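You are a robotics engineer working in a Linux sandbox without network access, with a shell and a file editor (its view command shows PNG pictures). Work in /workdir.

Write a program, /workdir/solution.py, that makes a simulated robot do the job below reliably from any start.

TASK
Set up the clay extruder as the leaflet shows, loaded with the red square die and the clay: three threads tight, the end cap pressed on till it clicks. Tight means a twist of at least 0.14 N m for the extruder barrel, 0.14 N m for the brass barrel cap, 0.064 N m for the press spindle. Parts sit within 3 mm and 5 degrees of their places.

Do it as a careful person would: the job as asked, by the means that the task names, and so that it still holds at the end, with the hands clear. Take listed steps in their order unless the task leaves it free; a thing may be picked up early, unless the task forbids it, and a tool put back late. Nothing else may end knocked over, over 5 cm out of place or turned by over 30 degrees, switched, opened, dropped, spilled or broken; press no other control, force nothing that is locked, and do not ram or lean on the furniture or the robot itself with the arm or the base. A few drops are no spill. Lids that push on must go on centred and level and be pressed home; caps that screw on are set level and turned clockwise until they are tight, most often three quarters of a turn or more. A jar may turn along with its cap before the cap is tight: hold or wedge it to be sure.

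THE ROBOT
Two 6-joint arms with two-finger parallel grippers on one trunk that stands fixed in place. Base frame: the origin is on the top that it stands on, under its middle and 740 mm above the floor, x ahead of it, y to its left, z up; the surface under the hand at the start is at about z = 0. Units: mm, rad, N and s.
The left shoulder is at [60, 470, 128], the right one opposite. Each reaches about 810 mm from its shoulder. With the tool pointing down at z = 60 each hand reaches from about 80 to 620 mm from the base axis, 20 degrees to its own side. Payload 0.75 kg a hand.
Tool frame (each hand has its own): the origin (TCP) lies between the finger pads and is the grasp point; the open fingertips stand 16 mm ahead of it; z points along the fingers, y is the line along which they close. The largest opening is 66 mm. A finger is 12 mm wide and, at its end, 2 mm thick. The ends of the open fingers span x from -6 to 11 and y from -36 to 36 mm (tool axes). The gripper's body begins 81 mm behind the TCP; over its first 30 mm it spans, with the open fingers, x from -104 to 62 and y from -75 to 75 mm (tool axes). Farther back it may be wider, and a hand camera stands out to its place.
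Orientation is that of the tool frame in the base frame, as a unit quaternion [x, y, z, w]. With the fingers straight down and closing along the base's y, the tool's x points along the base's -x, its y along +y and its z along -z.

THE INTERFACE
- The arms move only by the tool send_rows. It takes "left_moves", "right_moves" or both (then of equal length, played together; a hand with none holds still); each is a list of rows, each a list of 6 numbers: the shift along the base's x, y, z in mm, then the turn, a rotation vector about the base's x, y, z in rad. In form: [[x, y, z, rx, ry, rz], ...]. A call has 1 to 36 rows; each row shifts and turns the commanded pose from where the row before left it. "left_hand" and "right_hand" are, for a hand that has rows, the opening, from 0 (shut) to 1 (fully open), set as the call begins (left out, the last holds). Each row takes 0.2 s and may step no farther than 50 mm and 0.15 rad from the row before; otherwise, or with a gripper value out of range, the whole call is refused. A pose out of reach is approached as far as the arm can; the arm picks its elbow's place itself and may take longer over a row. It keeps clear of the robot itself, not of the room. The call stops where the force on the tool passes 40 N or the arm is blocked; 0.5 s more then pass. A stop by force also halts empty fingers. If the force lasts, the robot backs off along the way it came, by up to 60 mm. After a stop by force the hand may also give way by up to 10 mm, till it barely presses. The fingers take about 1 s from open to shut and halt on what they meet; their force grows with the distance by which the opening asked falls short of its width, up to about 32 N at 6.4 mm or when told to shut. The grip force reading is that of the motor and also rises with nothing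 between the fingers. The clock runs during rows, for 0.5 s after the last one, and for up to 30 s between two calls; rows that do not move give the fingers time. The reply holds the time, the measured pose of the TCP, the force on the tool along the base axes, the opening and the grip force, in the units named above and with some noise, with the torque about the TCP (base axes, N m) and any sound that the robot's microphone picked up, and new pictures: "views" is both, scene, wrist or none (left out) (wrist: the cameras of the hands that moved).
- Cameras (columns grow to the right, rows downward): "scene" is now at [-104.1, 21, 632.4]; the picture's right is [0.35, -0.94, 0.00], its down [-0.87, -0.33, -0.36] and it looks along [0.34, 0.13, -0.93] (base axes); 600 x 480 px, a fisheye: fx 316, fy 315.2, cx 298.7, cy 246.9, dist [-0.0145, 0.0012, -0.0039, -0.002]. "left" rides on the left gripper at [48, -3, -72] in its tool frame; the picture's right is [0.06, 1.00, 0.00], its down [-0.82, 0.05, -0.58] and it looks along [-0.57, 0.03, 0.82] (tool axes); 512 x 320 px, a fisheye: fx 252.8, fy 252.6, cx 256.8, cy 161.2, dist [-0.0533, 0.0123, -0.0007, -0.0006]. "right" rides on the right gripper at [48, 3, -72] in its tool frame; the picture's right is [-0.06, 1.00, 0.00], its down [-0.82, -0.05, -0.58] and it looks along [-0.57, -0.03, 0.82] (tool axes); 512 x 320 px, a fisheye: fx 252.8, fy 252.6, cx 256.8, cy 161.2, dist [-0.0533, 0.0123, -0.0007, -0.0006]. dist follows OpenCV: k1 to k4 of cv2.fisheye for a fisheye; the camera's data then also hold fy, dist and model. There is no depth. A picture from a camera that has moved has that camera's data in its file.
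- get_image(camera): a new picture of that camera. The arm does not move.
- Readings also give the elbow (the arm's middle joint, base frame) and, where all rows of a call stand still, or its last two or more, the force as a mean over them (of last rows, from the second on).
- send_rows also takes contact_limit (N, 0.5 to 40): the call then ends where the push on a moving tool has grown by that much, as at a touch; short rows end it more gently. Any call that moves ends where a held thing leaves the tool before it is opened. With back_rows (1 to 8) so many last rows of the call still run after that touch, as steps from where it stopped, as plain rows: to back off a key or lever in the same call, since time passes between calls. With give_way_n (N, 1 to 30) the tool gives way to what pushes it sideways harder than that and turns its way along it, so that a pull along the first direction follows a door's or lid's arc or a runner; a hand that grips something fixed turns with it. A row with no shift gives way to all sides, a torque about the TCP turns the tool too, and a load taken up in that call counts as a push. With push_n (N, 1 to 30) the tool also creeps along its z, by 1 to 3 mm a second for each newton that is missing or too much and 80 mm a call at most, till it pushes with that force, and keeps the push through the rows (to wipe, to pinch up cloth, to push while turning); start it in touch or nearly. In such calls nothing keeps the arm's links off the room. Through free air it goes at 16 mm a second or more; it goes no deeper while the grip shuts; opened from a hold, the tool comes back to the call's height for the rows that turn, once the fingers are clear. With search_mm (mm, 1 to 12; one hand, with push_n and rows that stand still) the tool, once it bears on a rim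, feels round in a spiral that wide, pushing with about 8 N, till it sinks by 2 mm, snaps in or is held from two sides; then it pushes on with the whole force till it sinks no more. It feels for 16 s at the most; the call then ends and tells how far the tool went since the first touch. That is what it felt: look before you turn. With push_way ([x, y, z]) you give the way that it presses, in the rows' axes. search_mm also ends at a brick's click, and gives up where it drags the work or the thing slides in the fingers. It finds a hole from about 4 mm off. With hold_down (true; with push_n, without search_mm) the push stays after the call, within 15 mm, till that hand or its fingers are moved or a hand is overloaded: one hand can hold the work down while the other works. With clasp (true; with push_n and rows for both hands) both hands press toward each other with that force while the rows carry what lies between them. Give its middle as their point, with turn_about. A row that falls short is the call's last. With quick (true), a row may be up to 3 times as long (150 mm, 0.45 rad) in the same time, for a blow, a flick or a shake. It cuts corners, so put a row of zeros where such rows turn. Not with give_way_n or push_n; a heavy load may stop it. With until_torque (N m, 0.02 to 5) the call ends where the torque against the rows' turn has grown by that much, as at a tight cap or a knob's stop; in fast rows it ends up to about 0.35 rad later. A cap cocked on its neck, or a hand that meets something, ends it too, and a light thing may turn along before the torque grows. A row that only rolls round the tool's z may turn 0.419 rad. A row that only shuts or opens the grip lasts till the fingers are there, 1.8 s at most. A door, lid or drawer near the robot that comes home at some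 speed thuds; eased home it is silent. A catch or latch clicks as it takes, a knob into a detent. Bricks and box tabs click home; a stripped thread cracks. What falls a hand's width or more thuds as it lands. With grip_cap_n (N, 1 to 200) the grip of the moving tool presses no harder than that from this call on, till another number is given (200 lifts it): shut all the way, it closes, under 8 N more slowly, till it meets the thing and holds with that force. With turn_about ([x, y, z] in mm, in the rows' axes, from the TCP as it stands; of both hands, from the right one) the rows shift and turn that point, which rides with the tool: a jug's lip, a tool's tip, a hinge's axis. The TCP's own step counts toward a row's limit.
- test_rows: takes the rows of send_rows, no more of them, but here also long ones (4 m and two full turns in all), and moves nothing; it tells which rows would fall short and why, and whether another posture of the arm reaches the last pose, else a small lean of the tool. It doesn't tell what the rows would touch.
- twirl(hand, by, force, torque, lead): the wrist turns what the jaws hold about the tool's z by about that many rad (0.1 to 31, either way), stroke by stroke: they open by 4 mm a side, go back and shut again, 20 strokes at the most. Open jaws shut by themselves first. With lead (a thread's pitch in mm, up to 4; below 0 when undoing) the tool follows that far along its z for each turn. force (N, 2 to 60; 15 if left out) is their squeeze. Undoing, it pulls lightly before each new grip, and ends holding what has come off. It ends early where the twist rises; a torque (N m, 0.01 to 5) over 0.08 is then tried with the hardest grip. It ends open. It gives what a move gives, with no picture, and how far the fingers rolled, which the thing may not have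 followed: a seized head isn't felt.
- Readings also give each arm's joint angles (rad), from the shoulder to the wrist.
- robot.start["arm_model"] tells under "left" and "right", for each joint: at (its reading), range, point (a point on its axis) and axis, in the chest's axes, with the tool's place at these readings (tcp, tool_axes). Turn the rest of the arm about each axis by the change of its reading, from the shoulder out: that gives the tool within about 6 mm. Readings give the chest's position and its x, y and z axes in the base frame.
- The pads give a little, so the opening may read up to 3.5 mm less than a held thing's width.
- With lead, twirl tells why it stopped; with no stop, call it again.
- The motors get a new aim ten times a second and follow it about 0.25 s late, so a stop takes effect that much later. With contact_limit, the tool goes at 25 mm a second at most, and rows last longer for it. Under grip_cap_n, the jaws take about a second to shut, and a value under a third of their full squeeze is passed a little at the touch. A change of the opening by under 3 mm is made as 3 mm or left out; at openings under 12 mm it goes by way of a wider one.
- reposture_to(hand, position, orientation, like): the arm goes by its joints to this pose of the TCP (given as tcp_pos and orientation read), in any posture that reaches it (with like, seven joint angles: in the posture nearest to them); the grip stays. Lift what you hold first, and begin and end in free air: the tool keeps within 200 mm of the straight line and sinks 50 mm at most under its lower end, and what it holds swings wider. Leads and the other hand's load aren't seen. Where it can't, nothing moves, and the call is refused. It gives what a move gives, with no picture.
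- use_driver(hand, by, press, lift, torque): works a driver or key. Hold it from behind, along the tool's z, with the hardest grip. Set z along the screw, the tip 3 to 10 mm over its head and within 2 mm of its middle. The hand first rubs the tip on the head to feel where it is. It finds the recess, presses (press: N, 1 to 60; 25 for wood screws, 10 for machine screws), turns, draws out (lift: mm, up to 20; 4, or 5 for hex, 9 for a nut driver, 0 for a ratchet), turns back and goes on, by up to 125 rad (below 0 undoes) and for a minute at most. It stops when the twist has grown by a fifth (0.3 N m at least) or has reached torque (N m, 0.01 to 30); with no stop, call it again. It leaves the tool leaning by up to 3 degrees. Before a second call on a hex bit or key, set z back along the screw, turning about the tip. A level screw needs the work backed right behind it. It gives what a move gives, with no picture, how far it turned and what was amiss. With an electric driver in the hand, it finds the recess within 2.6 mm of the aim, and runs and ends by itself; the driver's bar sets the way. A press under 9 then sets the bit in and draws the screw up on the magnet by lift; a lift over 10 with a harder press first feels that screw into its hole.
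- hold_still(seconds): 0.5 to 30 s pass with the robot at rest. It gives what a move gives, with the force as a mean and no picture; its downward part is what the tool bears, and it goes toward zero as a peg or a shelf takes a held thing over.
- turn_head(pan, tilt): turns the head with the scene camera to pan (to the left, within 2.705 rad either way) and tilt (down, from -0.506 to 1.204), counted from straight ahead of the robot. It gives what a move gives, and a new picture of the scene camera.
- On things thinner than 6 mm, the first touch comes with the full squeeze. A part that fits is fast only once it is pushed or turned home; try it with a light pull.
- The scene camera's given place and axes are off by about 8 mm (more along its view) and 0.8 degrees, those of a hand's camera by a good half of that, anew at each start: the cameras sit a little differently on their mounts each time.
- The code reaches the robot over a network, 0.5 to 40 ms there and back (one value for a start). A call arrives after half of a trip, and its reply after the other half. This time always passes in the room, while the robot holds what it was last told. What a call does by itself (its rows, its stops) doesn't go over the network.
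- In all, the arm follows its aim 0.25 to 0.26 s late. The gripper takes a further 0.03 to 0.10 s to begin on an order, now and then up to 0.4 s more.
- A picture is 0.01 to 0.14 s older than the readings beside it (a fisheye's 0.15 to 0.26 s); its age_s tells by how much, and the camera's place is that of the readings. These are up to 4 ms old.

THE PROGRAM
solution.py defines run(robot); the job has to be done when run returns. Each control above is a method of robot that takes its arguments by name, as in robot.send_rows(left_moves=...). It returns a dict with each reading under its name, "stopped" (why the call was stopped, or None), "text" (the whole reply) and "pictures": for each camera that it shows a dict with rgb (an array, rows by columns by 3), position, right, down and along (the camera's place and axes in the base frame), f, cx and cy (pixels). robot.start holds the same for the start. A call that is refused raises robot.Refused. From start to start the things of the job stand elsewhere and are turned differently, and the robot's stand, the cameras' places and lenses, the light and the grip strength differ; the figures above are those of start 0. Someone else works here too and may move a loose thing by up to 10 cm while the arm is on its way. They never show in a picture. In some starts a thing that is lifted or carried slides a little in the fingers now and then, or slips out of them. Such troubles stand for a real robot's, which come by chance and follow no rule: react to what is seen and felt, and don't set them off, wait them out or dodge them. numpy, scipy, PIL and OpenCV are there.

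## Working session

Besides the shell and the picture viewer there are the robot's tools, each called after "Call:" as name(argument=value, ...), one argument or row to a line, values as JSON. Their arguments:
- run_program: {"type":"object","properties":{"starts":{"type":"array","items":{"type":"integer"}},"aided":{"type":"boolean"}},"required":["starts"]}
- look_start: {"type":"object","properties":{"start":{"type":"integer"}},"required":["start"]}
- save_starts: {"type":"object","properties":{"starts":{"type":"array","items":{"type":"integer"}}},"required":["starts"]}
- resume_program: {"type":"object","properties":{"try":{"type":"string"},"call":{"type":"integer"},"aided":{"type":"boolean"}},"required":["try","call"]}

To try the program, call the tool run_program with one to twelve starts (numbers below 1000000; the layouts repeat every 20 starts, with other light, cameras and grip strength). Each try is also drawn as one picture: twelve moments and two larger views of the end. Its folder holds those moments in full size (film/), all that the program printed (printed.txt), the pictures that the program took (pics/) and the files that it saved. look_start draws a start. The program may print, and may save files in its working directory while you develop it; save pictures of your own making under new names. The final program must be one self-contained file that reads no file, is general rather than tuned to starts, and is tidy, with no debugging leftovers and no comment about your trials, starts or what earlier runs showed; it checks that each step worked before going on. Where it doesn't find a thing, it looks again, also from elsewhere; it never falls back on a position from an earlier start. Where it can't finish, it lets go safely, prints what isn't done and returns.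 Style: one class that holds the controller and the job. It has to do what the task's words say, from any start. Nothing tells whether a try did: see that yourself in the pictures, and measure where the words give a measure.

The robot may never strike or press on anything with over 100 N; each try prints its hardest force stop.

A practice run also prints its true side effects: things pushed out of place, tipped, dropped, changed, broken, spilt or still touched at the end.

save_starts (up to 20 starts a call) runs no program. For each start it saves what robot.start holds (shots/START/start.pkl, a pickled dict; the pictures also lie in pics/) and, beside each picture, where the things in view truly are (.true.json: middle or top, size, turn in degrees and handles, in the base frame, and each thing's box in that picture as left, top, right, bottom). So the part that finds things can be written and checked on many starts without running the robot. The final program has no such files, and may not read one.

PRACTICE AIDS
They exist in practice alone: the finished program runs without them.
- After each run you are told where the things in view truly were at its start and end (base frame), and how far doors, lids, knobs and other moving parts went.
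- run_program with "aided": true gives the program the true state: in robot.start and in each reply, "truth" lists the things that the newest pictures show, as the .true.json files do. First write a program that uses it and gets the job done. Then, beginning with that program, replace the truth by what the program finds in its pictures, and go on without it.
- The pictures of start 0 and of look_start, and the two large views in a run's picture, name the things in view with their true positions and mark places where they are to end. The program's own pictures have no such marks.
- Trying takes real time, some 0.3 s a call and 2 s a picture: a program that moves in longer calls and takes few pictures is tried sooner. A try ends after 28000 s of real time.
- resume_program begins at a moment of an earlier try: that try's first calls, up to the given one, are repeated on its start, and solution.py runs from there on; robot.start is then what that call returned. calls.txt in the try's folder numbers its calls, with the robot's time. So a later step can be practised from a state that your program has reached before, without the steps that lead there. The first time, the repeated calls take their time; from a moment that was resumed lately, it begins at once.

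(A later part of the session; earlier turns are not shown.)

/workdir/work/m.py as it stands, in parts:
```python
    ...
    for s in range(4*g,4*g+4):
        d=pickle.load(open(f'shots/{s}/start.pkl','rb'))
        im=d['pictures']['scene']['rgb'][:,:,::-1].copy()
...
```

```bash
cd /workdir; cat > work/lib0.py <<'E'
import numpy as np, cv2, pickle
from scipy.spatial.transform import Rotation as Rot
DOWN=np.array([[-1,0,0],[0,1,0],[0,0,-1.]])
def Rz(a): return Rot.from_euler('z',a,degrees=True).as_matrix()
def Ry(a): return Rot.from_euler('y',a,degrees=True).as_matrix()
def Rx(a): return Rot.from_euler('x',a,degrees=True).as_matrix()
class B:
    def __init__(s,robot):
        s.r=robot; s.last=robot.start; s.n=0
        s.cmd={h:s.pose(h) for h in ('left','right')}
    def pose(s,h):
        return np.array(s.last[h+'_tcp_pos']),Rot.from_quat(s.last[h+'_orientation']).as_matrix()
    def move(s,h,p,R,step=30,**k):
        p0,R0=s.cmd[h]
        p=np.array(p,float)
        W=p-200*R[:,2]-np.array([60,470 if h=='left' else -470,128])
        if np.linalg.norm(W)>602: print('too far',h,p); return None
        d=np.array(p)-p0; rv=Rot.from_matrix(R@R0.T).as_rotvec()
        n=int(max(1,np.ceil(np.linalg.norm(d)/step),np.ceil(np.linalg.norm(rv)/.12)))
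        rows=[list(map(float,np.r_[d,rv]/n))]*n+[[0]*6]*2
        s.last=s.r.send_rows(**{h+'_moves':rows},**k)
        s.cmd[h]=(p,R)
        pp,RR=s.pose(h)
        print('move',h,np.round(p),'err',np.round(pp-p,1),np.round(np.degrees(Rot.from_matrix(RR@R.T).as_rotvec()),1),s.last['stopped'],s.last[h+'_joint angles'],s.last.get(h+'_mean force'))
        return s.last
    def snap(s,c,name):
        r=s.r.get_image(camera=c); p=r['pictures'][c]
        r['read']={k:v for k,v in s.last.items() if k!='pictures'}
        cv2.imwrite(name+'.png',p['rgb'][:,:,::-1]); pickle.dump(r,open(name+'.pkl','wb'))
        return p
E
cat work/lib0.py > solution.py; cat >> solution.py <<'E'
def run(robot):
    b=B(robot)
    T={t['name']:t for t in robot.start['truth']}
    L=np.array(T['leaflet']['centre'])
    R=Ry(-25)@DOWN
    b.move('left',[300,200,250],R)
    i=0
    for (dx,z) in ((-45,215),(-85,140),(-120,70)):
        for y in (150,50,-50,-140):
            if b.move('left',[L[0]+dx,L[1]+y,z],R): b.snap('left',f'leaf{i}')
            i+=1
        b.move('left',[L[0]+dx-50,L[1]-100,z+20],R)
        b.move('left',[L[0]+dx-70,L[1]+150,z+20],R)
    b.move('left',[300,300,250],DOWN)
E
```

```text
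(no output)
```

Call:
run_program(
  starts=[12],
  aided=true,
)

```text
start 12: the program ran to its end; ended at 38 s after 32 calls; force stops 0; side effects: none; picture: runs/003_start12/film.png
truly, at the start (base frame, mm): catch tray middle [199.0, 175.0, 9.0], turned -89.0 degrees; square die middle [-26.0, 134.0, 9.0], turned -45.0 degrees; terracotta clay roll middle [368.0, 217.0, 25.0], turned 88.0 degrees; piston middle [334.0, -210.0, 16.0], turned 96.0 degrees; hand wheel middle [382.0, -100.0, 7.0], turned -177.0 degrees; extruder barrel middle [73.0, 98.0, 44.0], turned 97.0 degrees; brass barrel cap middle [40.0, -250.0, 18.0], turned 80.0 degrees; press spindle middle [185.0, -84.0, 51.0], turned -102.0 degrees; end cap middle [191.0, -329.0, 8.0], turned -41.0 degrees; leaflet middle [503.0, 179.0, 133.0], turned -88.0 degrees; spindle block middle [185.0, -84.0, 16.0], turned -102.0 degrees; round die middle [150.0, 280.0, 9.0], turned -90.0 degrees; triangle die middle [150.0, 420.0, 9.0], turned -90.0 degrees
truly, at the end (base frame, mm): catch tray middle [199.0, 175.0, 9.0], turned -89.0 degrees; square die middle [-26.0, 134.0, 9.0], turned -45.0 degrees; terracotta clay roll middle [368.0, 217.0, 25.0], turned 88.0 degrees; piston middle [334.0, -210.0, 16.0], turned 96.0 degrees; hand wheel middle [382.0, -100.0, 7.0], turned -177.0 degrees; extruder barrel middle [73.0, 98.0, 44.0], turned 97.0 degrees; brass barrel cap middle [40.0, -250.0, 18.0], turned 80.0 degrees; press spindle middle [185.0, -84.0, 51.0], turned -102.0 degrees; end cap middle [191.0, -329.0, 8.0], turned -41.0 degrees; round die middle [150.0, 280.0, 9.0], turned -90.0 degrees; leaflet middle [503.0, 179.0, 133.0], turned -88.0 degrees; triangle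 die middle [150.0, 420.0, 9.0], turned -90.0 degrees; spindle block middle [185.0, -84.0, 16.0], turned -102.0 degrees
 left [458. 229. 215.] err [-2.9  1.3  0.1] [-0.4  0.3 -0.7] None [0.651, 0.112, 0.0, 1.536, -0.269, 1.152, 0.707] [-3.35, 2.45, -1.72]
move left [458. 129. 215.] err [-3.7  1.2  0.9] [-0.2  0.3 -0.7] None [0.827, 0.353, 0.0, 1.192, -0.318, 1.304, 0.853] [-3.3, 3.28, -1.66]
move left [458.  39. 215.] err [-0.7 -0.5  0.1] [-0.3  0.2 -0.4] None [0.941, 0.73, 0.0, 0.555, -0.34, 1.585, 0.881] [-3.58, 5.3, -2.11]
move left [408.  79. 235.] err [  1.4  -2.3 -10.8] [ 0.8  0.9 -0.5] None [0.976, 0.431, 0.0, 1.037, -0.354, 1.445, 0.967] [3.78, -5.26, 1.89]
move left [388. 329. 235.] err [ 1. -4.  2.] [-0.1  0.6 -0.4] None [0.527, -0.243, 0.0, 1.862, -0.222, 1.155, 0.572] [2.37, -1.93, 1.61]
move left [418. 329. 140.] err [-2.8 -2.4  6.8] [-0.8 -0.1 -0.8] None [0.478, -0.117, 0.0, 2.047, -0.246, 0.827, 0.599] [0.24, -0.27, 2.03]
move left [418. 229. 140.] err [-2.9  2.8  2. ] [-0.4  0.2 -0.4] None [0.716, 0.059, 0.0, 1.854, -0.342, 0.918, 0.874] [-2.4, 2.24, -0.96]
move left [418. 129. 140.] err [-3.8  2.1 -0.3] [-0.2  0.2 -0.6] None [0.895, 0.29, 0.0, 1.543, -0.379, 1.056, 1.031] [-2.35, 2.91, -0.89]
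move left [418.  39. 140.] err [-2.8  2.8  0.4] [ 0.   0.  -0.7] None [1.005, 0.55, 0.0, 1.124, -0.38, 1.243, 1.075] [-2.87, 4.16, -1.11]
move left [368.  79. 160.] err [-0.3  0.9 -8.2] [ 0.9  0.8 -0.5] None [1.049, 0.346, 0.0, 1.414, -0.398, 1.201, 1.148] [2.65, -4.56, 0.56]
move left [348. 329. 160.] err [-1.2  0.7  3. ] [-0.1  0.4 -0.4] None [0.599, -0.33, 0.0, 2.192, -0.288, 0.935, 0.723] [2.25, -1.76, 0.96]
move left [383. 329.  70.] err [-1.4 -0.4  6. ] [-0.7 -0.2 -0.6] None [0.529, -0.096, 0.0, 2.292, -0.372, 0.586, 0.792] [0.36, -0.28, 1.32]
move left [383. 229.  70.] err [-1.6  3.7  2.6] [-0.4  0.2 -0.4] None [0.78, 0.089, 0.0, 2.075, -0.459, 0.707, 1.086] [-1.57, 2.17, -0.16]
move left [383. 129.  70.] err [-2.7  4.2  1.7] [-0.1 -0.1 -0.6] None [0.958, 0.305, 0.0, 1.765, -0.468, 0.862, 1.216] [-1.59, 2.65, -0.28]
move left [383.  39.  70.] err [-1.7  4.   0.1] [ 0.1 -0.1 -0.8] None [1.063, 0.543, 0.0, 1.379, -0.442, 1.038, 1.243] [-1.79, 3.77, -0.14]
move left [333.  79.  90.] err [ 0.2  4.2 -6.6] [ 0.9  0.5 -0.3] None [1.115, 0.354, 0.0, 1.641, -0.463, 1.011, 1.328] [1.98, -4.29, -0.5]
move left [313. 329.  90.] err [-1.9  1.3  5.2] [-0.1  0.2 -0.5] None [0.691, -0.326, 0.0, 2.44, -0.407, 0.724, 0.948] [2.02, -2.09, 0.38]
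move left [300. 300. 250.] err [-2.6  2.3  5.2] [-0.5 -0.1 -0.2] None [0.611, -0.229, 0.0, 1.73, 0.007, 1.635, 0.607] [-1.7, 1.06, -1.79]
```

```bash
cd /workdir; cat > work/cam.py <<'E'
import numpy as np, cv2
def project(c,P):
    P=np.asarray(P,float); d=P-c['position']
    x=d@c['right']; y=d@c['down']; z=d@c['along']
    r=np.hypot(x,y)+1e-9; th=np.arctan2(r,z); k=c['dist']; t2=th*th
    td=th*(1+t2*(k[0]+t2*(k[1]+t2*(k[2]+t2*k[3]))))
    return np.stack([c['cx']+c['f']*td*x/r,c['cy']+c['fy']*td*y/r],-1)
def rays(c,uv):
    uv=np.asarray(uv,float); x=(uv[...,0]-c['cx'])/c['f']; y=(uv[...,1]-c['cy'])/c['fy']
    td=np.hypot(x,y)+1e-12; th=td.copy(); k=c['dist']
    for _ in range(8):
        t2=th*th; th=td/(1+t2*(k[0]+t2*(k[1]+t2*(k[2]+t2*k[3]))))
    s=np.sin(th)/td
    return (x*s)[...,None]*c['right']+(y*s)[...,None]*c['down']+np.cos(th)[...,None]*c['along']
def onplane(c,uv,z):
    d=rays(c,uv); t=(z-c['position'][2])/d[...,2]
    return c['position']+d*t[...,None]
def ortho(c,o,ex,ey,w,h,s):
    u,v=np.meshgrid(np.arange(int(w*s))/s-w/2,np.arange(int(h*s))/s-h/2)
    P=np.asarray(o,float)+u[...,None]*np.asarray(ex)+v[...,None]*np.asarray(ey)
    m=project(c,P).astype(np.float32)
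    return cv2.remap(c['rgb'],m[...,0],m[...,1],cv2.INTER_CUBIC)
def pinhole(c,target,span,n=400,up=(0,0,1)):
    a=np.asarray(target,float)-c['position']; a/=np.linalg.norm(a)
    ex=np.cross(a,up); ex/=np.linalg.norm(ex); ey=np.cross(a,ex)
    return ortho(c,target,ex,ey,span,span,n/span)[:n,:n]
E
python3 -c "
import cv2,numpy as np
ims=[cv2.imread(f'runs/003_start12/leaf{i}.png')[::-1,::-1][:,96:416] for i in range(12)]
ims=[cv2.resize(i,None,fx=1.5,fy=1.5,interpolation=cv2.INTER_CUBIC) for i in ims]
cv2.imwrite('work/a.png',np.vstack([np.hstack(ims[i*4:i*4+4]) for i in range(3)]))"
```

```text
(no output)
```

View /workdir/work/a.png

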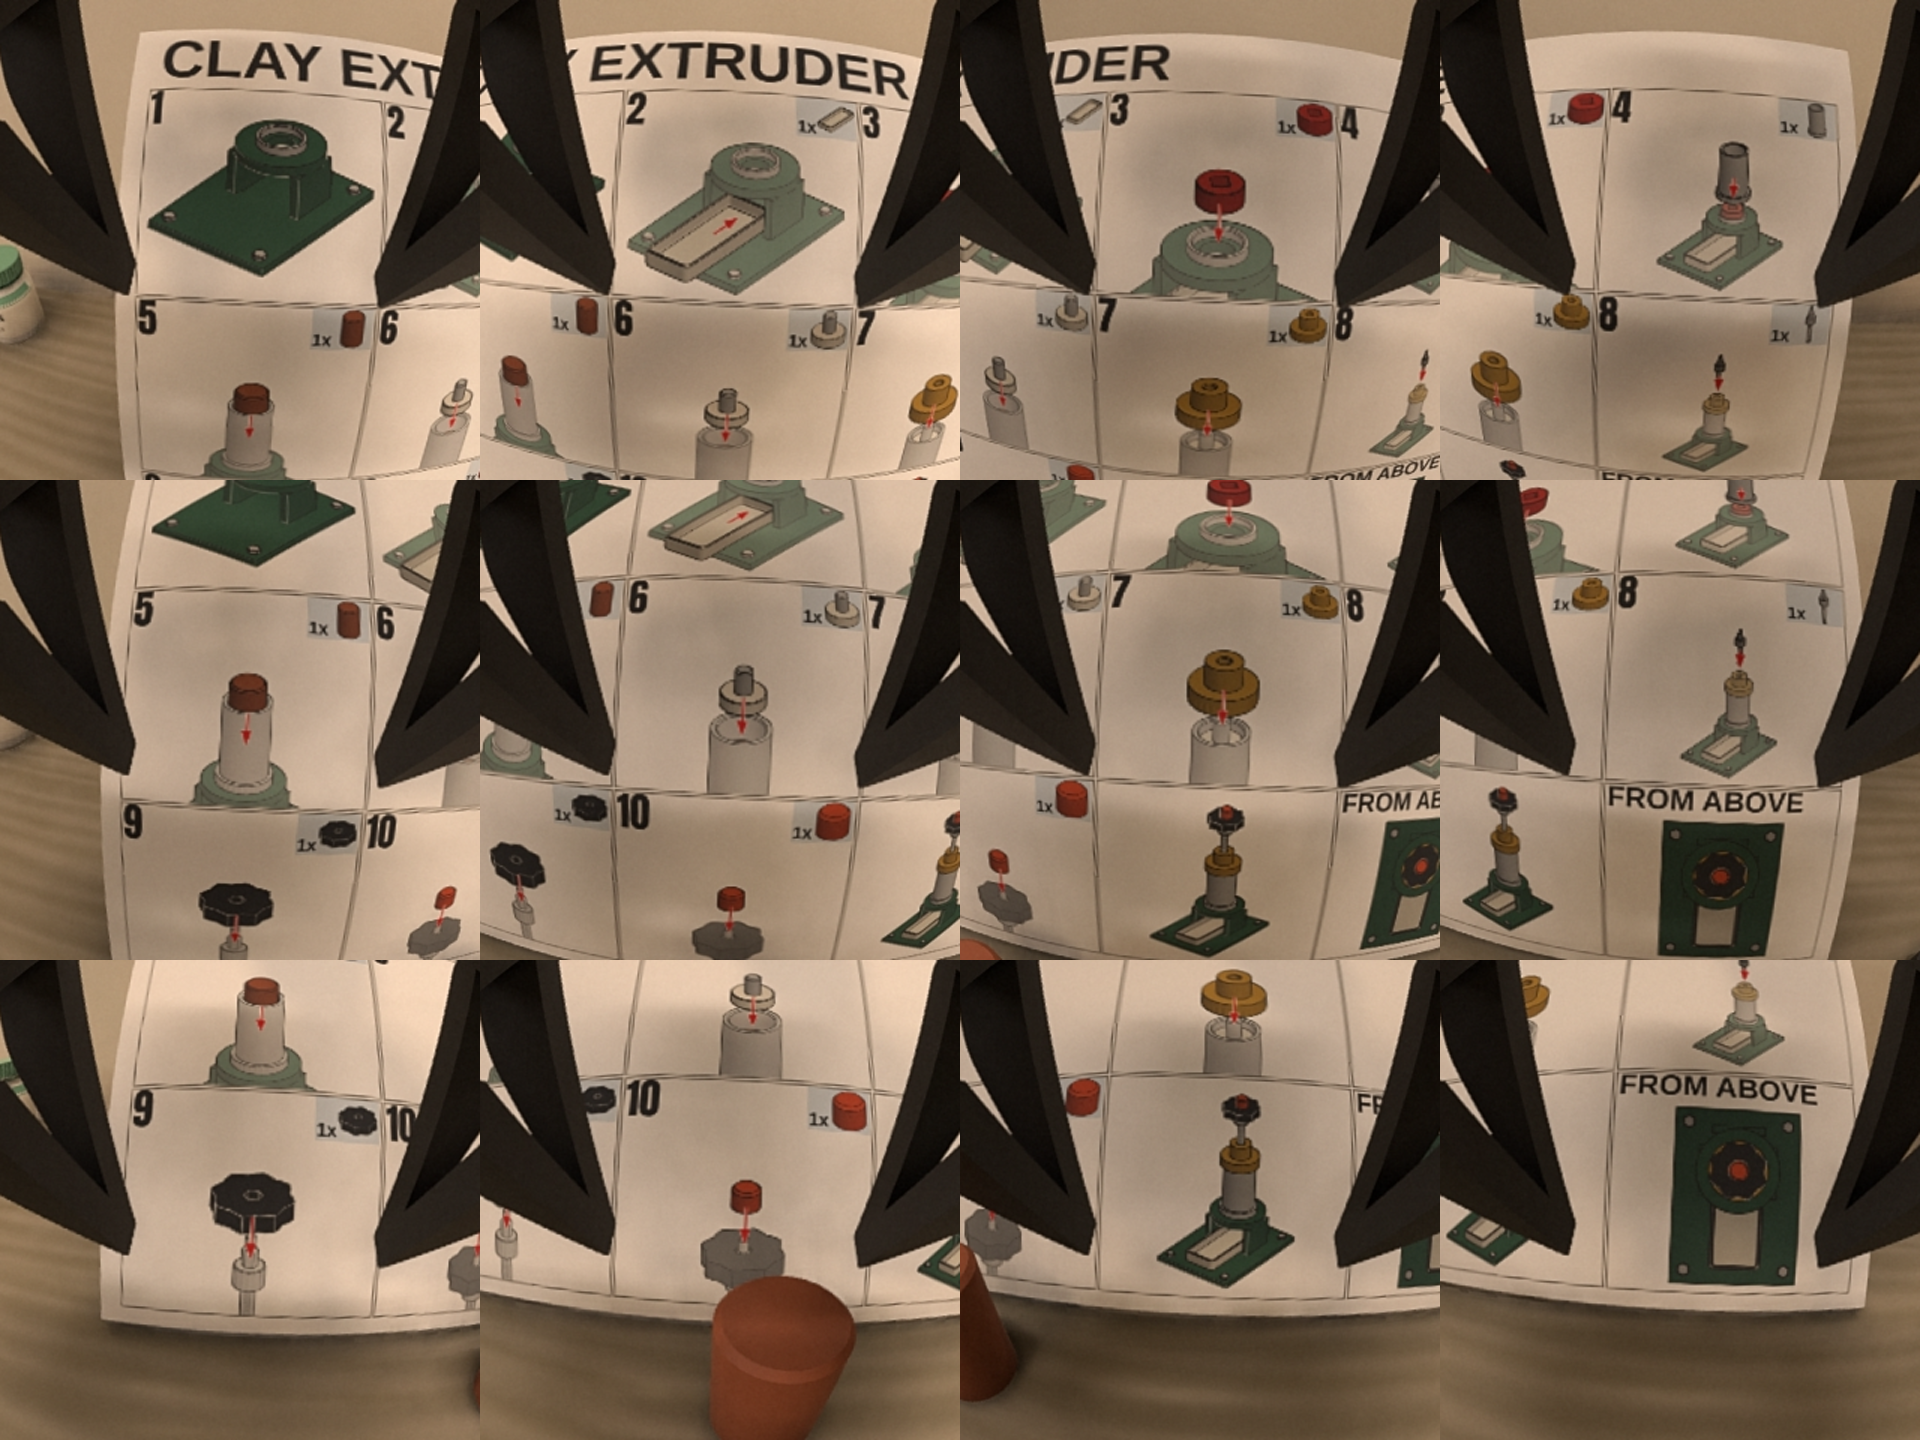

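```bash
cd /workdir; python3 -c "
import cv2,numpy as np
def crop(i,x0,y0,w=110):
    im=cv2.imread(f'runs/003_start12/leaf{i}.png')[::-1,::-1][:,96:416]
    return cv2.resize(im[y0:y0+w,x0:x0+w],(520,520),interpolation=cv2.INTER_LANCZOS4)
a=[crop(8,115,125),crop(10,125,80,145),crop(11,125,90,140),crop(1,90,55,160),crop(2,115,95),crop(3,135,85)]
im=np.vstack([np.hstack(a[:3]),np.hstack(a[3:])])
im=(255*(im/255.)**0.65).astype(np.uint8)
cv2.imwrite('work/a.png',im)"
cat work/lib0.py > solution.py; cat >> solution.py <<'E'
def run(robot):
    b=B(robot)
    T={t['name']:t for t in robot.start['truth']}
    def views(h,name,c,top):
        c=np.array(c,float)
        for k,(pitch,yaw,dist) in enumerate(((35,0,125),(0,0,130),(-15,0,130))):
            R=Rz(yaw)@Ry(pitch)@DOWN
            al=R@np.array([-.57,0,.82]); cam=np.r_[c[:2],top]-al*dist
            p=cam-R@np.array([48,0,-72])
            b.move(h,np.r_[p[:2],max(p[2],150)],R)
            if b.move(h,p,R): b.snap(h,f'{name}{k}')
        b.move(h,np.r_[p[:2],170],DOWN)
    b.move('right',[300,-300,240],DOWN)
    for n in ('extruder barrel','square die','catch tray','brass barrel cap','piston'):
        views('left',n.split()[-1],T[n]['centre'],T[n]['foot_top_z'][1])
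    b.move('left',[300,300,240],DOWN)
    for n,m in (('press spindle','spindle'),('hand wheel','wheel'),('end cap','endcap')):
        views('right',m,T[n]['centre'],T[n]['foot_top_z'][1])
    views('right','stand',[350,-35,0],60)
    b.move('right',[300,-300,240],DOWN)
    b.snap('scene','scene')
E
```

```text
(no output)
```

View /workdir/work/a.png

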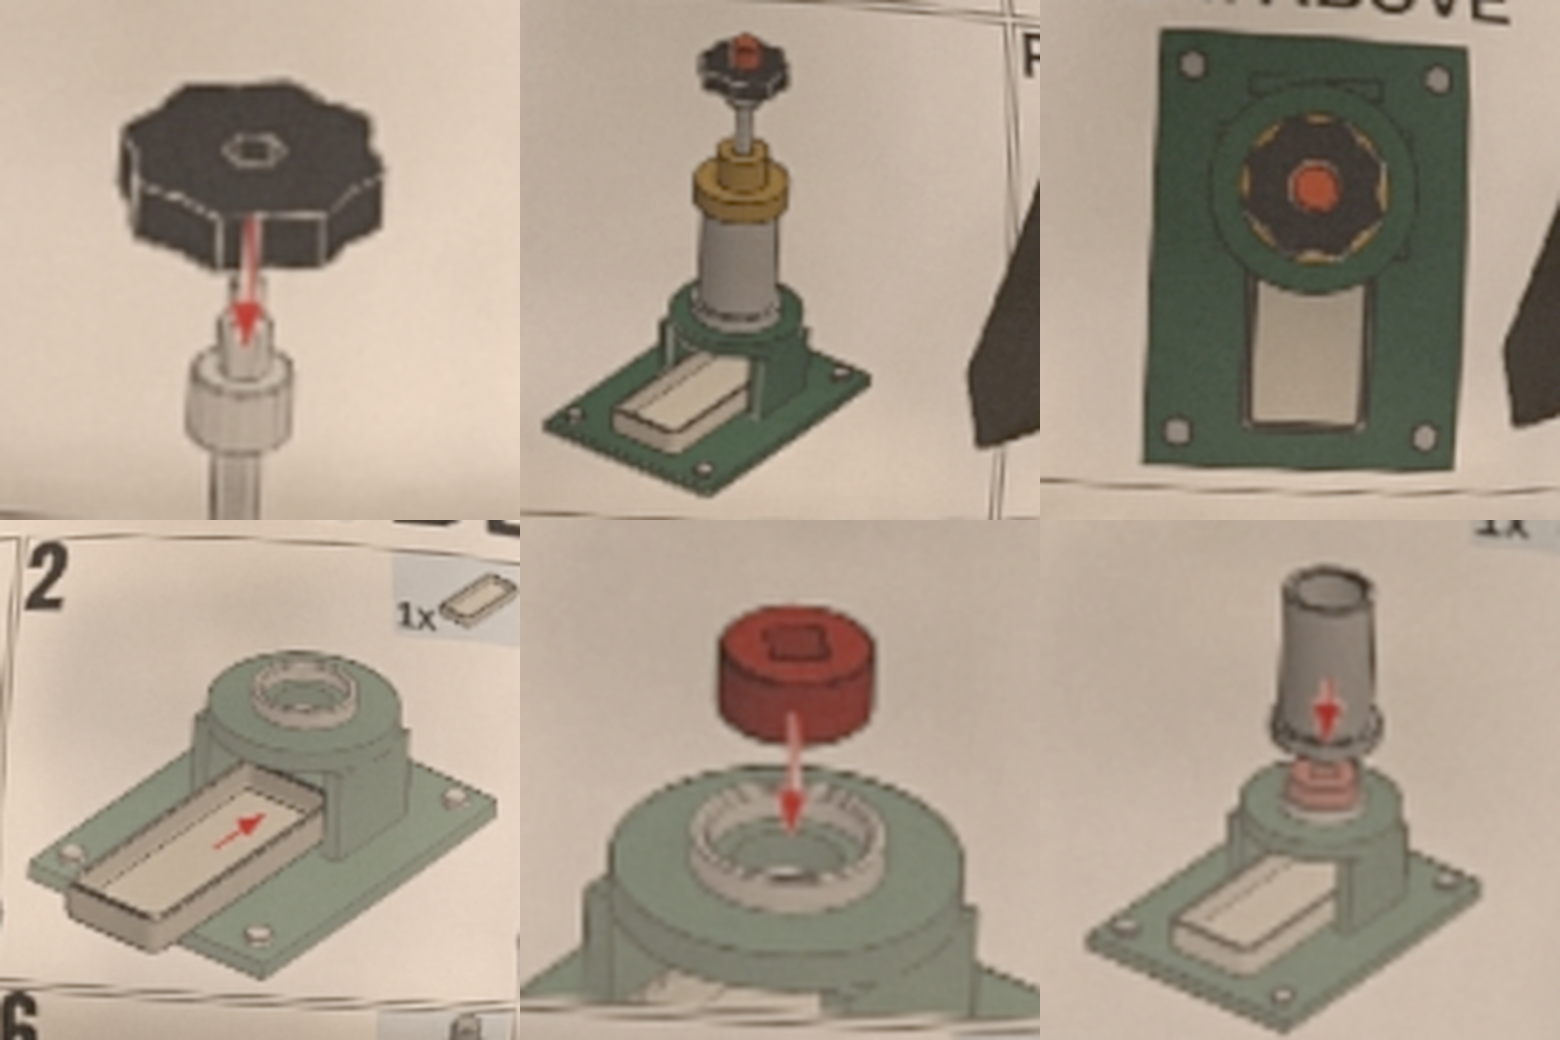

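Call:
run_program(
  starts=[0],
  aided=true,
)

```text
start 0: the program ran to its end; ended at 118 s after 91 calls; force stops 0; side effects: none; picture: runs/004_start0/film.png
truly, at the start (base frame, mm): catch tray middle [354.0, 218.0, 9.0], turned -155.0 degrees; square die middle [488.0, 328.0, 9.0], turned -71.0 degrees; terracotta clay roll middle [33.0, 147.0, 25.0], turned 127.0 degrees; piston middle [124.0, 51.0, 16.0], turned -53.0 degrees; hand wheel middle [221.0, -119.0, 7.0], turned -129.0 degrees; extruder barrel middle [344.0, 399.0, 44.0], turned 6.0 degrees; brass barrel cap middle [275.0, 95.0, 18.0], turned 75.0 degrees; press spindle middle [322.0, -168.0, 51.0], turned -82.0 degrees; end cap middle [205.0, -241.0, 8.0], turned 87.0 degrees; spindle block middle [322.0, -168.0, 16.0], turned -82.0 degrees; round die middle [250.0, 180.0, 9.0], turned -90.0 degrees; triangle die middle [250.0, 320.0, 9.0], turned -90.0 degrees; leaflet middle [610.0, 28.0, 133.0], turned -93.0 degrees
truly, at the end (base frame, mm): catch tray middle [354.0, 218.0, 9.0], turned -155.0 degrees; square die middle [488.0, 328.0, 9.0], turned -71.0 degrees; terracotta clay roll middle [33.0, 147.0, 25.0], turned 127.0 degrees; piston middle [124.0, 51.0, 16.0], turned -53.0 degrees; hand wheel middle [221.0, -119.0, 7.0], turned -129.0 degrees; extruder barrel middle [344.0, 399.0, 44.0], turned 6.0 degrees; brass barrel cap middle [275.0, 95.0, 18.0], turned 75.0 degrees; press spindle middle [322.0, -168.0, 51.0], turned -82.0 degrees; end cap middle [205.0, -241.0, 8.0], turned 87.0 degrees; triangle die middle [250.0, 320.0, 9.0], turned -90.0 degrees; spindle block middle [322.0, -168.0, 16.0], turned -82.0 degrees; round die middle [250.0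, 180.0, 9.0], turned -90.0 degrees; leaflet middle [610.0, 28.0, 133.0], turned -93.0 degrees
ove right [ 195. -119.   49.] err [-0.6 -0.8  7.9] [ 0.7 -0.3 -0.2] None [1.204, 0.192, 0.0, 1.922, -0.002, 1.016, 1.208] [-0.18, 0.67, 1.45]
move right [ 187. -119.  150.] err [-1.1 -2.9 -4.8] [-0.9 -0.1 -0. ] None [1.363, 0.042, 0.0, 1.824, -0.274, 1.25, 1.443] [0.14, 0.63, -2.05]
move right [ 187. -119.   41.] err [-0.8 -2.2  7.3] [ 0.6 -0.4 -0.2] None [1.365, 0.169, 0.0, 2.016, -0.33, 0.916, 1.564] [-0.07, 0.39, 1.47]
move right [ 187. -119.  170.] err [-1.6 -2.5 -5.8] [-1.1 -0.2  0.1] None [1.23, 0.068, 0.0, 1.703, -0.009, 1.388, 1.23] [0.0, 0.81, -1.84]
move right [ 203. -241.  150.] err [0.4 1.5 5.6] [ 0.4 -0.8 -0.4] None [0.73, 0.01, 0.0, 1.923, 0.394, 1.663, 0.679] [0.24, 0.29, 1.02]
move right [ 203. -241.   53.] err [-0.9 -1.4  8. ] [ 0.3 -0.4 -0.2] None [0.726, 0.164, 0.0, 2.084, 0.398, 1.381, 0.552] [0.85, 0.45, 1.93]
move right [ 179. -241.  150.] err [-1.3 -3.4  0.3] [-0.2  0.1 -0.2] None [1.091, -0.305, 0.0, 2.154, 0.0, 1.297, 1.094] [-0.06, 0.14, -1.88]
move right [ 179. -241.   50.] err [-0.4 -0.7  7.2] [ 0.7 -0.5 -0.3] None [1.094, -0.157, 0.0, 2.358, -0.002, 0.925, 1.098] [0.5, 0.14, 1.38]
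move right [ 171. -241.  150.] err [-0.7 -3.5 -1. ] [-0.3  0.1 -0. ] None [1.316, -0.37, 0.0, 2.234, -0.267, 1.227, 1.398] [0.21, 0.28, -2.49]
move right [ 171. -241.   42.] err [-0.3 -0.1  9.4] [ 0.6 -0.5 -0. ] None [1.323, -0.188, 0.0, 2.447, -0.351, 0.838, 1.553] [0.6, 0.4, 1.44]
move right [ 171. -241.  170.] err [-1.2 -1.7  0.7] [-0.5 -0.2  0. ] None [1.126, -0.328, 0.0, 2.103, -0.005, 1.372, 1.126] [-0.11, 0.01, -2.18]
too far right [348.44879628 -35.         150.        ]
too far right [348.44879628 -35.          98.3197895 ]
move right [324. -35. 150.] err [-4.3 -1.8  1.3] [ 0.1 -0.3  0. ] None [1.033, 0.536, 0.0, 1.049, -0.003, 1.552, 1.031] [-2.93, -4.15, -1.48]
move right [324. -35.  95.] err [-3.5 -1.   4.3] [ 0.5 -0.5  0. ] None [1.031, 0.557, 0.0, 1.19, -0.003, 1.386, 1.031] [0.43, 0.89, 1.03]
move right [316. -35. 150.] err [-1.5 -0.4 -9.2] [-1.   0.3  0.2] None [1.134, 0.454, 0.0, 1.243, -0.244, 1.354, 1.169] [2.31, 5.78, 0.68]
move right [316. -35.  87.] err [-1.7 -1.3  4.7] [ 0.4 -0.3  0.2] None [1.134, 0.469, 0.0, 1.389, -0.258, 1.173, 1.218] [0.19, 0.9, 1.45]
move right [316. -35. 170.] err [-3.9 -1.1  0.3] [-0.2 -0.2 -0.2] None [1.045, 0.527, 0.0, 1.0, -0.003, 1.616, 1.049] [-2.7, -4.48, -1.05]
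move right [ 300. -300.  240.] err [0.4 2.  2.4] [ 0.   0.2 -0.2] None [0.62, -0.209, 0.0, 1.752, 0.003, 1.602, 0.621] [2.07, 1.67, 0.97]
```

```bash
cd /workdir; python3 -c "
import cv2,numpy as np,os
def crop(n,i):
    f=f'runs/004_start0/{n}{i}.png'
    if not os.path.exists(f): return np.zeros((400,400,3),np.uint8)
    im=cv2.imread(f)[::-1,::-1][60:260,156:356]
    return cv2.resize(im,(400,400),interpolation=cv2.INTER_LANCZOS4)
N=['barrel','die','cap','piston','spindle','wheel','endcap','stand']
for k in (0,1):
  im=np.hstack([np.vstack([crop(n,i) for i in range(3)]) for n in N[4*k:4*k+4]])
  im=(255*(im/255.)**0.8).astype(np.uint8)
  cv2.imwrite(f'work/{\"ab\"[k]}.png',im)"
```

```text
(no output)
```

View /workdir/work/a.png

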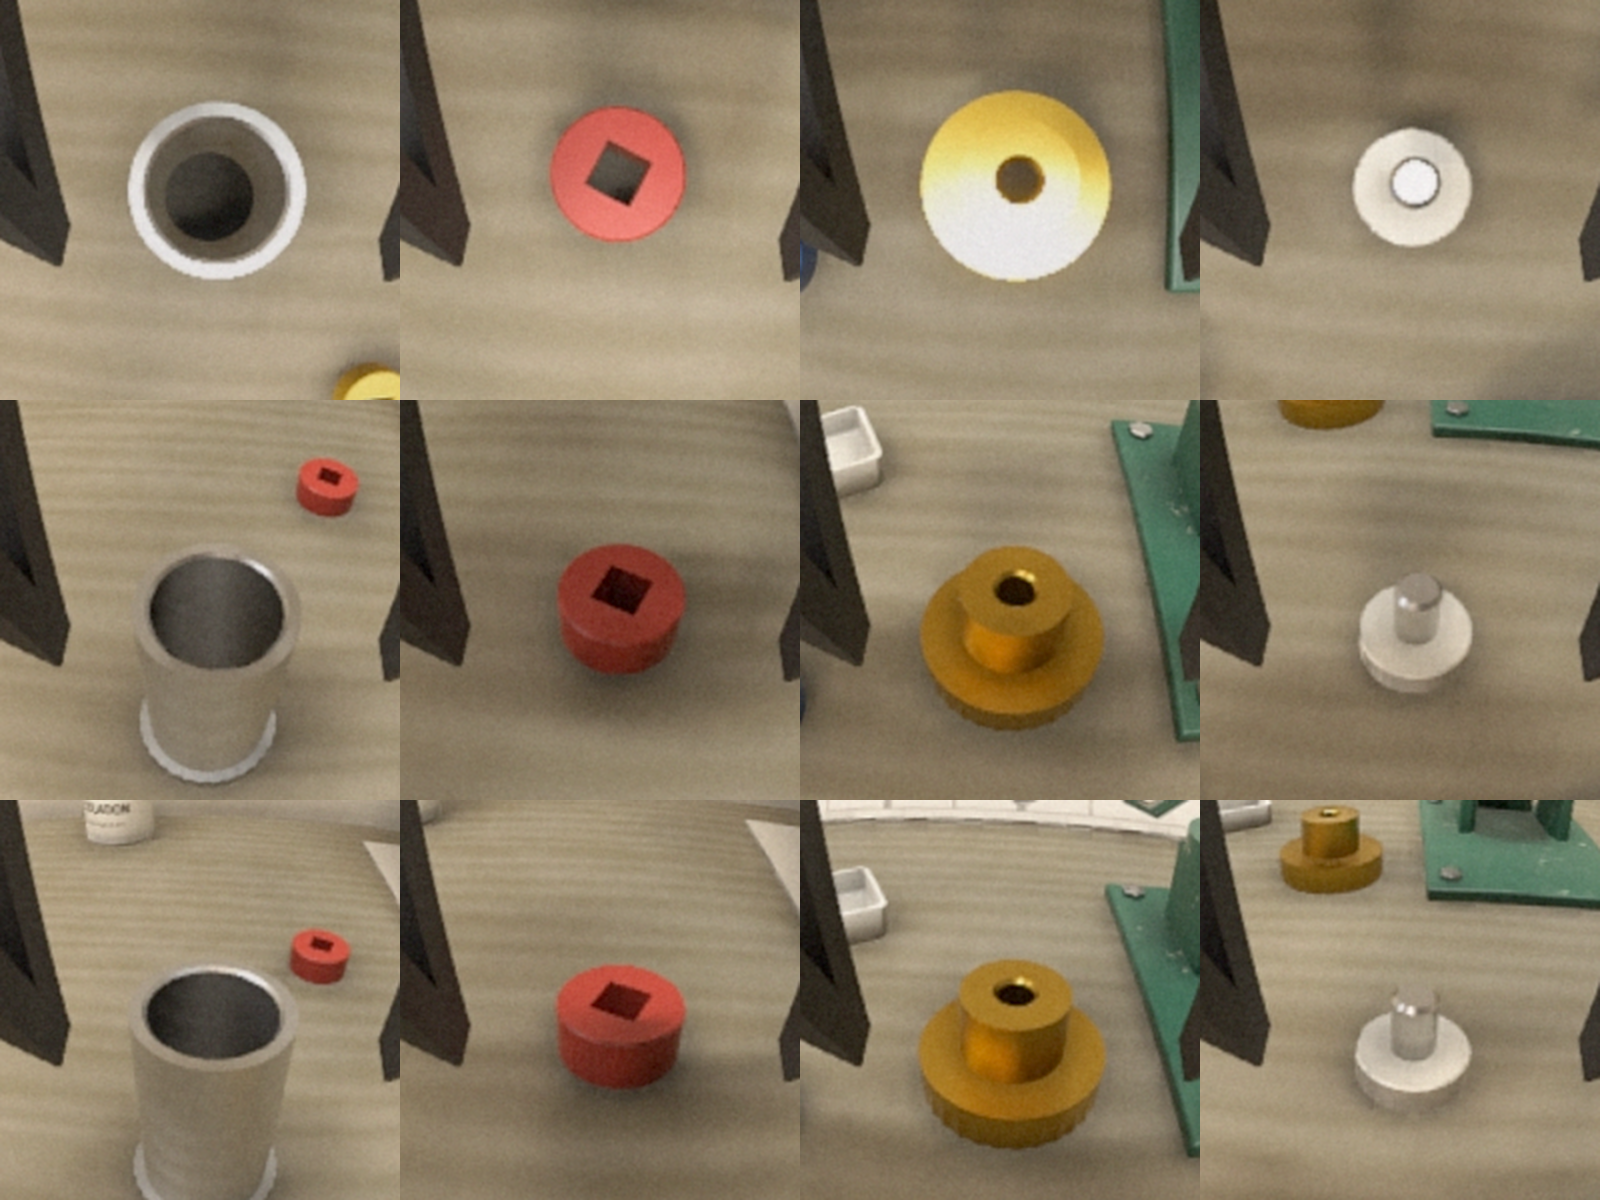

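View /workdir/work/b.png

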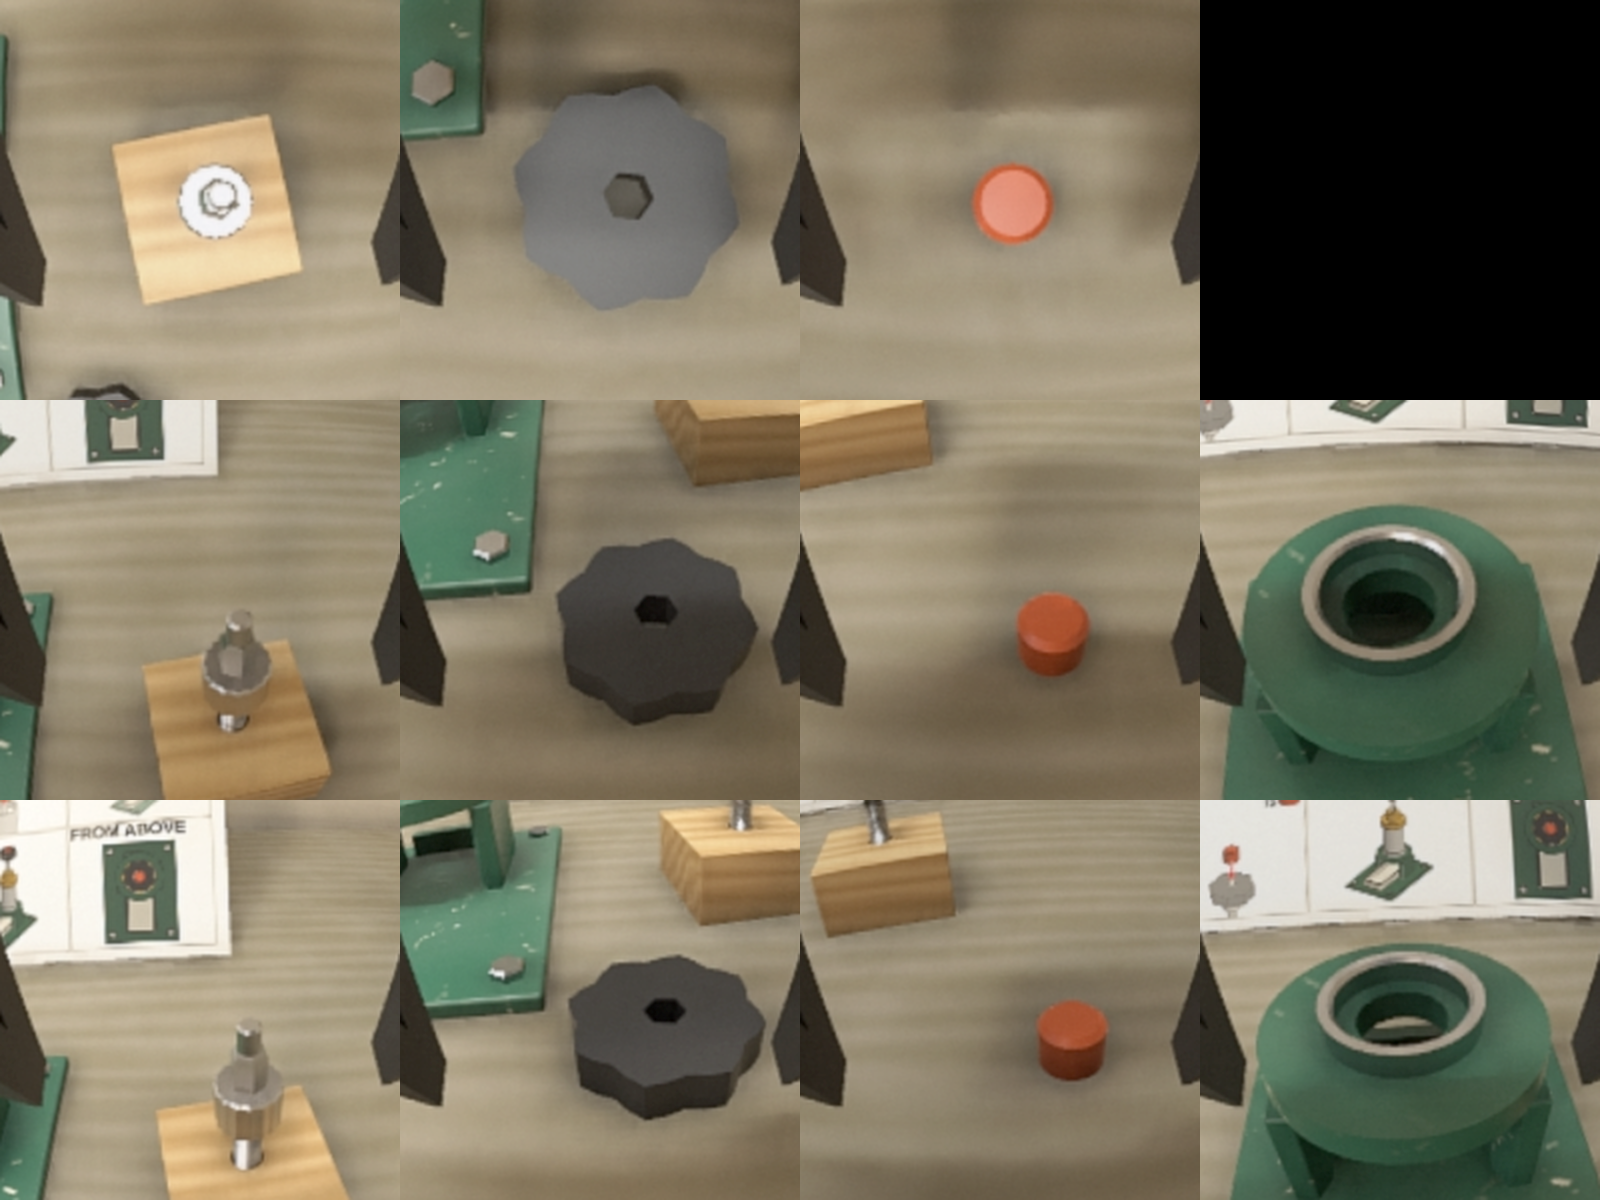

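```bash
cd /workdir; cat > work/m2.py <<'E'
import pickle,cv2,numpy as np,json,sys
sys.path.insert(0,'work')
from cam import *
ims=[]
for s in range(20):
    d=pickle.load(open(f'shots/{s}/start.pkl','rb'))
    c=d['pictures']['scene']
    im=ortho(c,(280,0,0),(0,-1,0),(-1,0,0),1100,760,0.36)[:,:,::-1].copy()
    cv2.putText(im,str(s),(5,25),0,0.8,(0,255,255),2)
    ims.append(im)
cv2.imwrite('work/a.png',np.vstack([np.hstack(ims[4*i:4*i+4]) for i in range(5)]))
E
python3 work/m2.py
```

```text
(no output)
```

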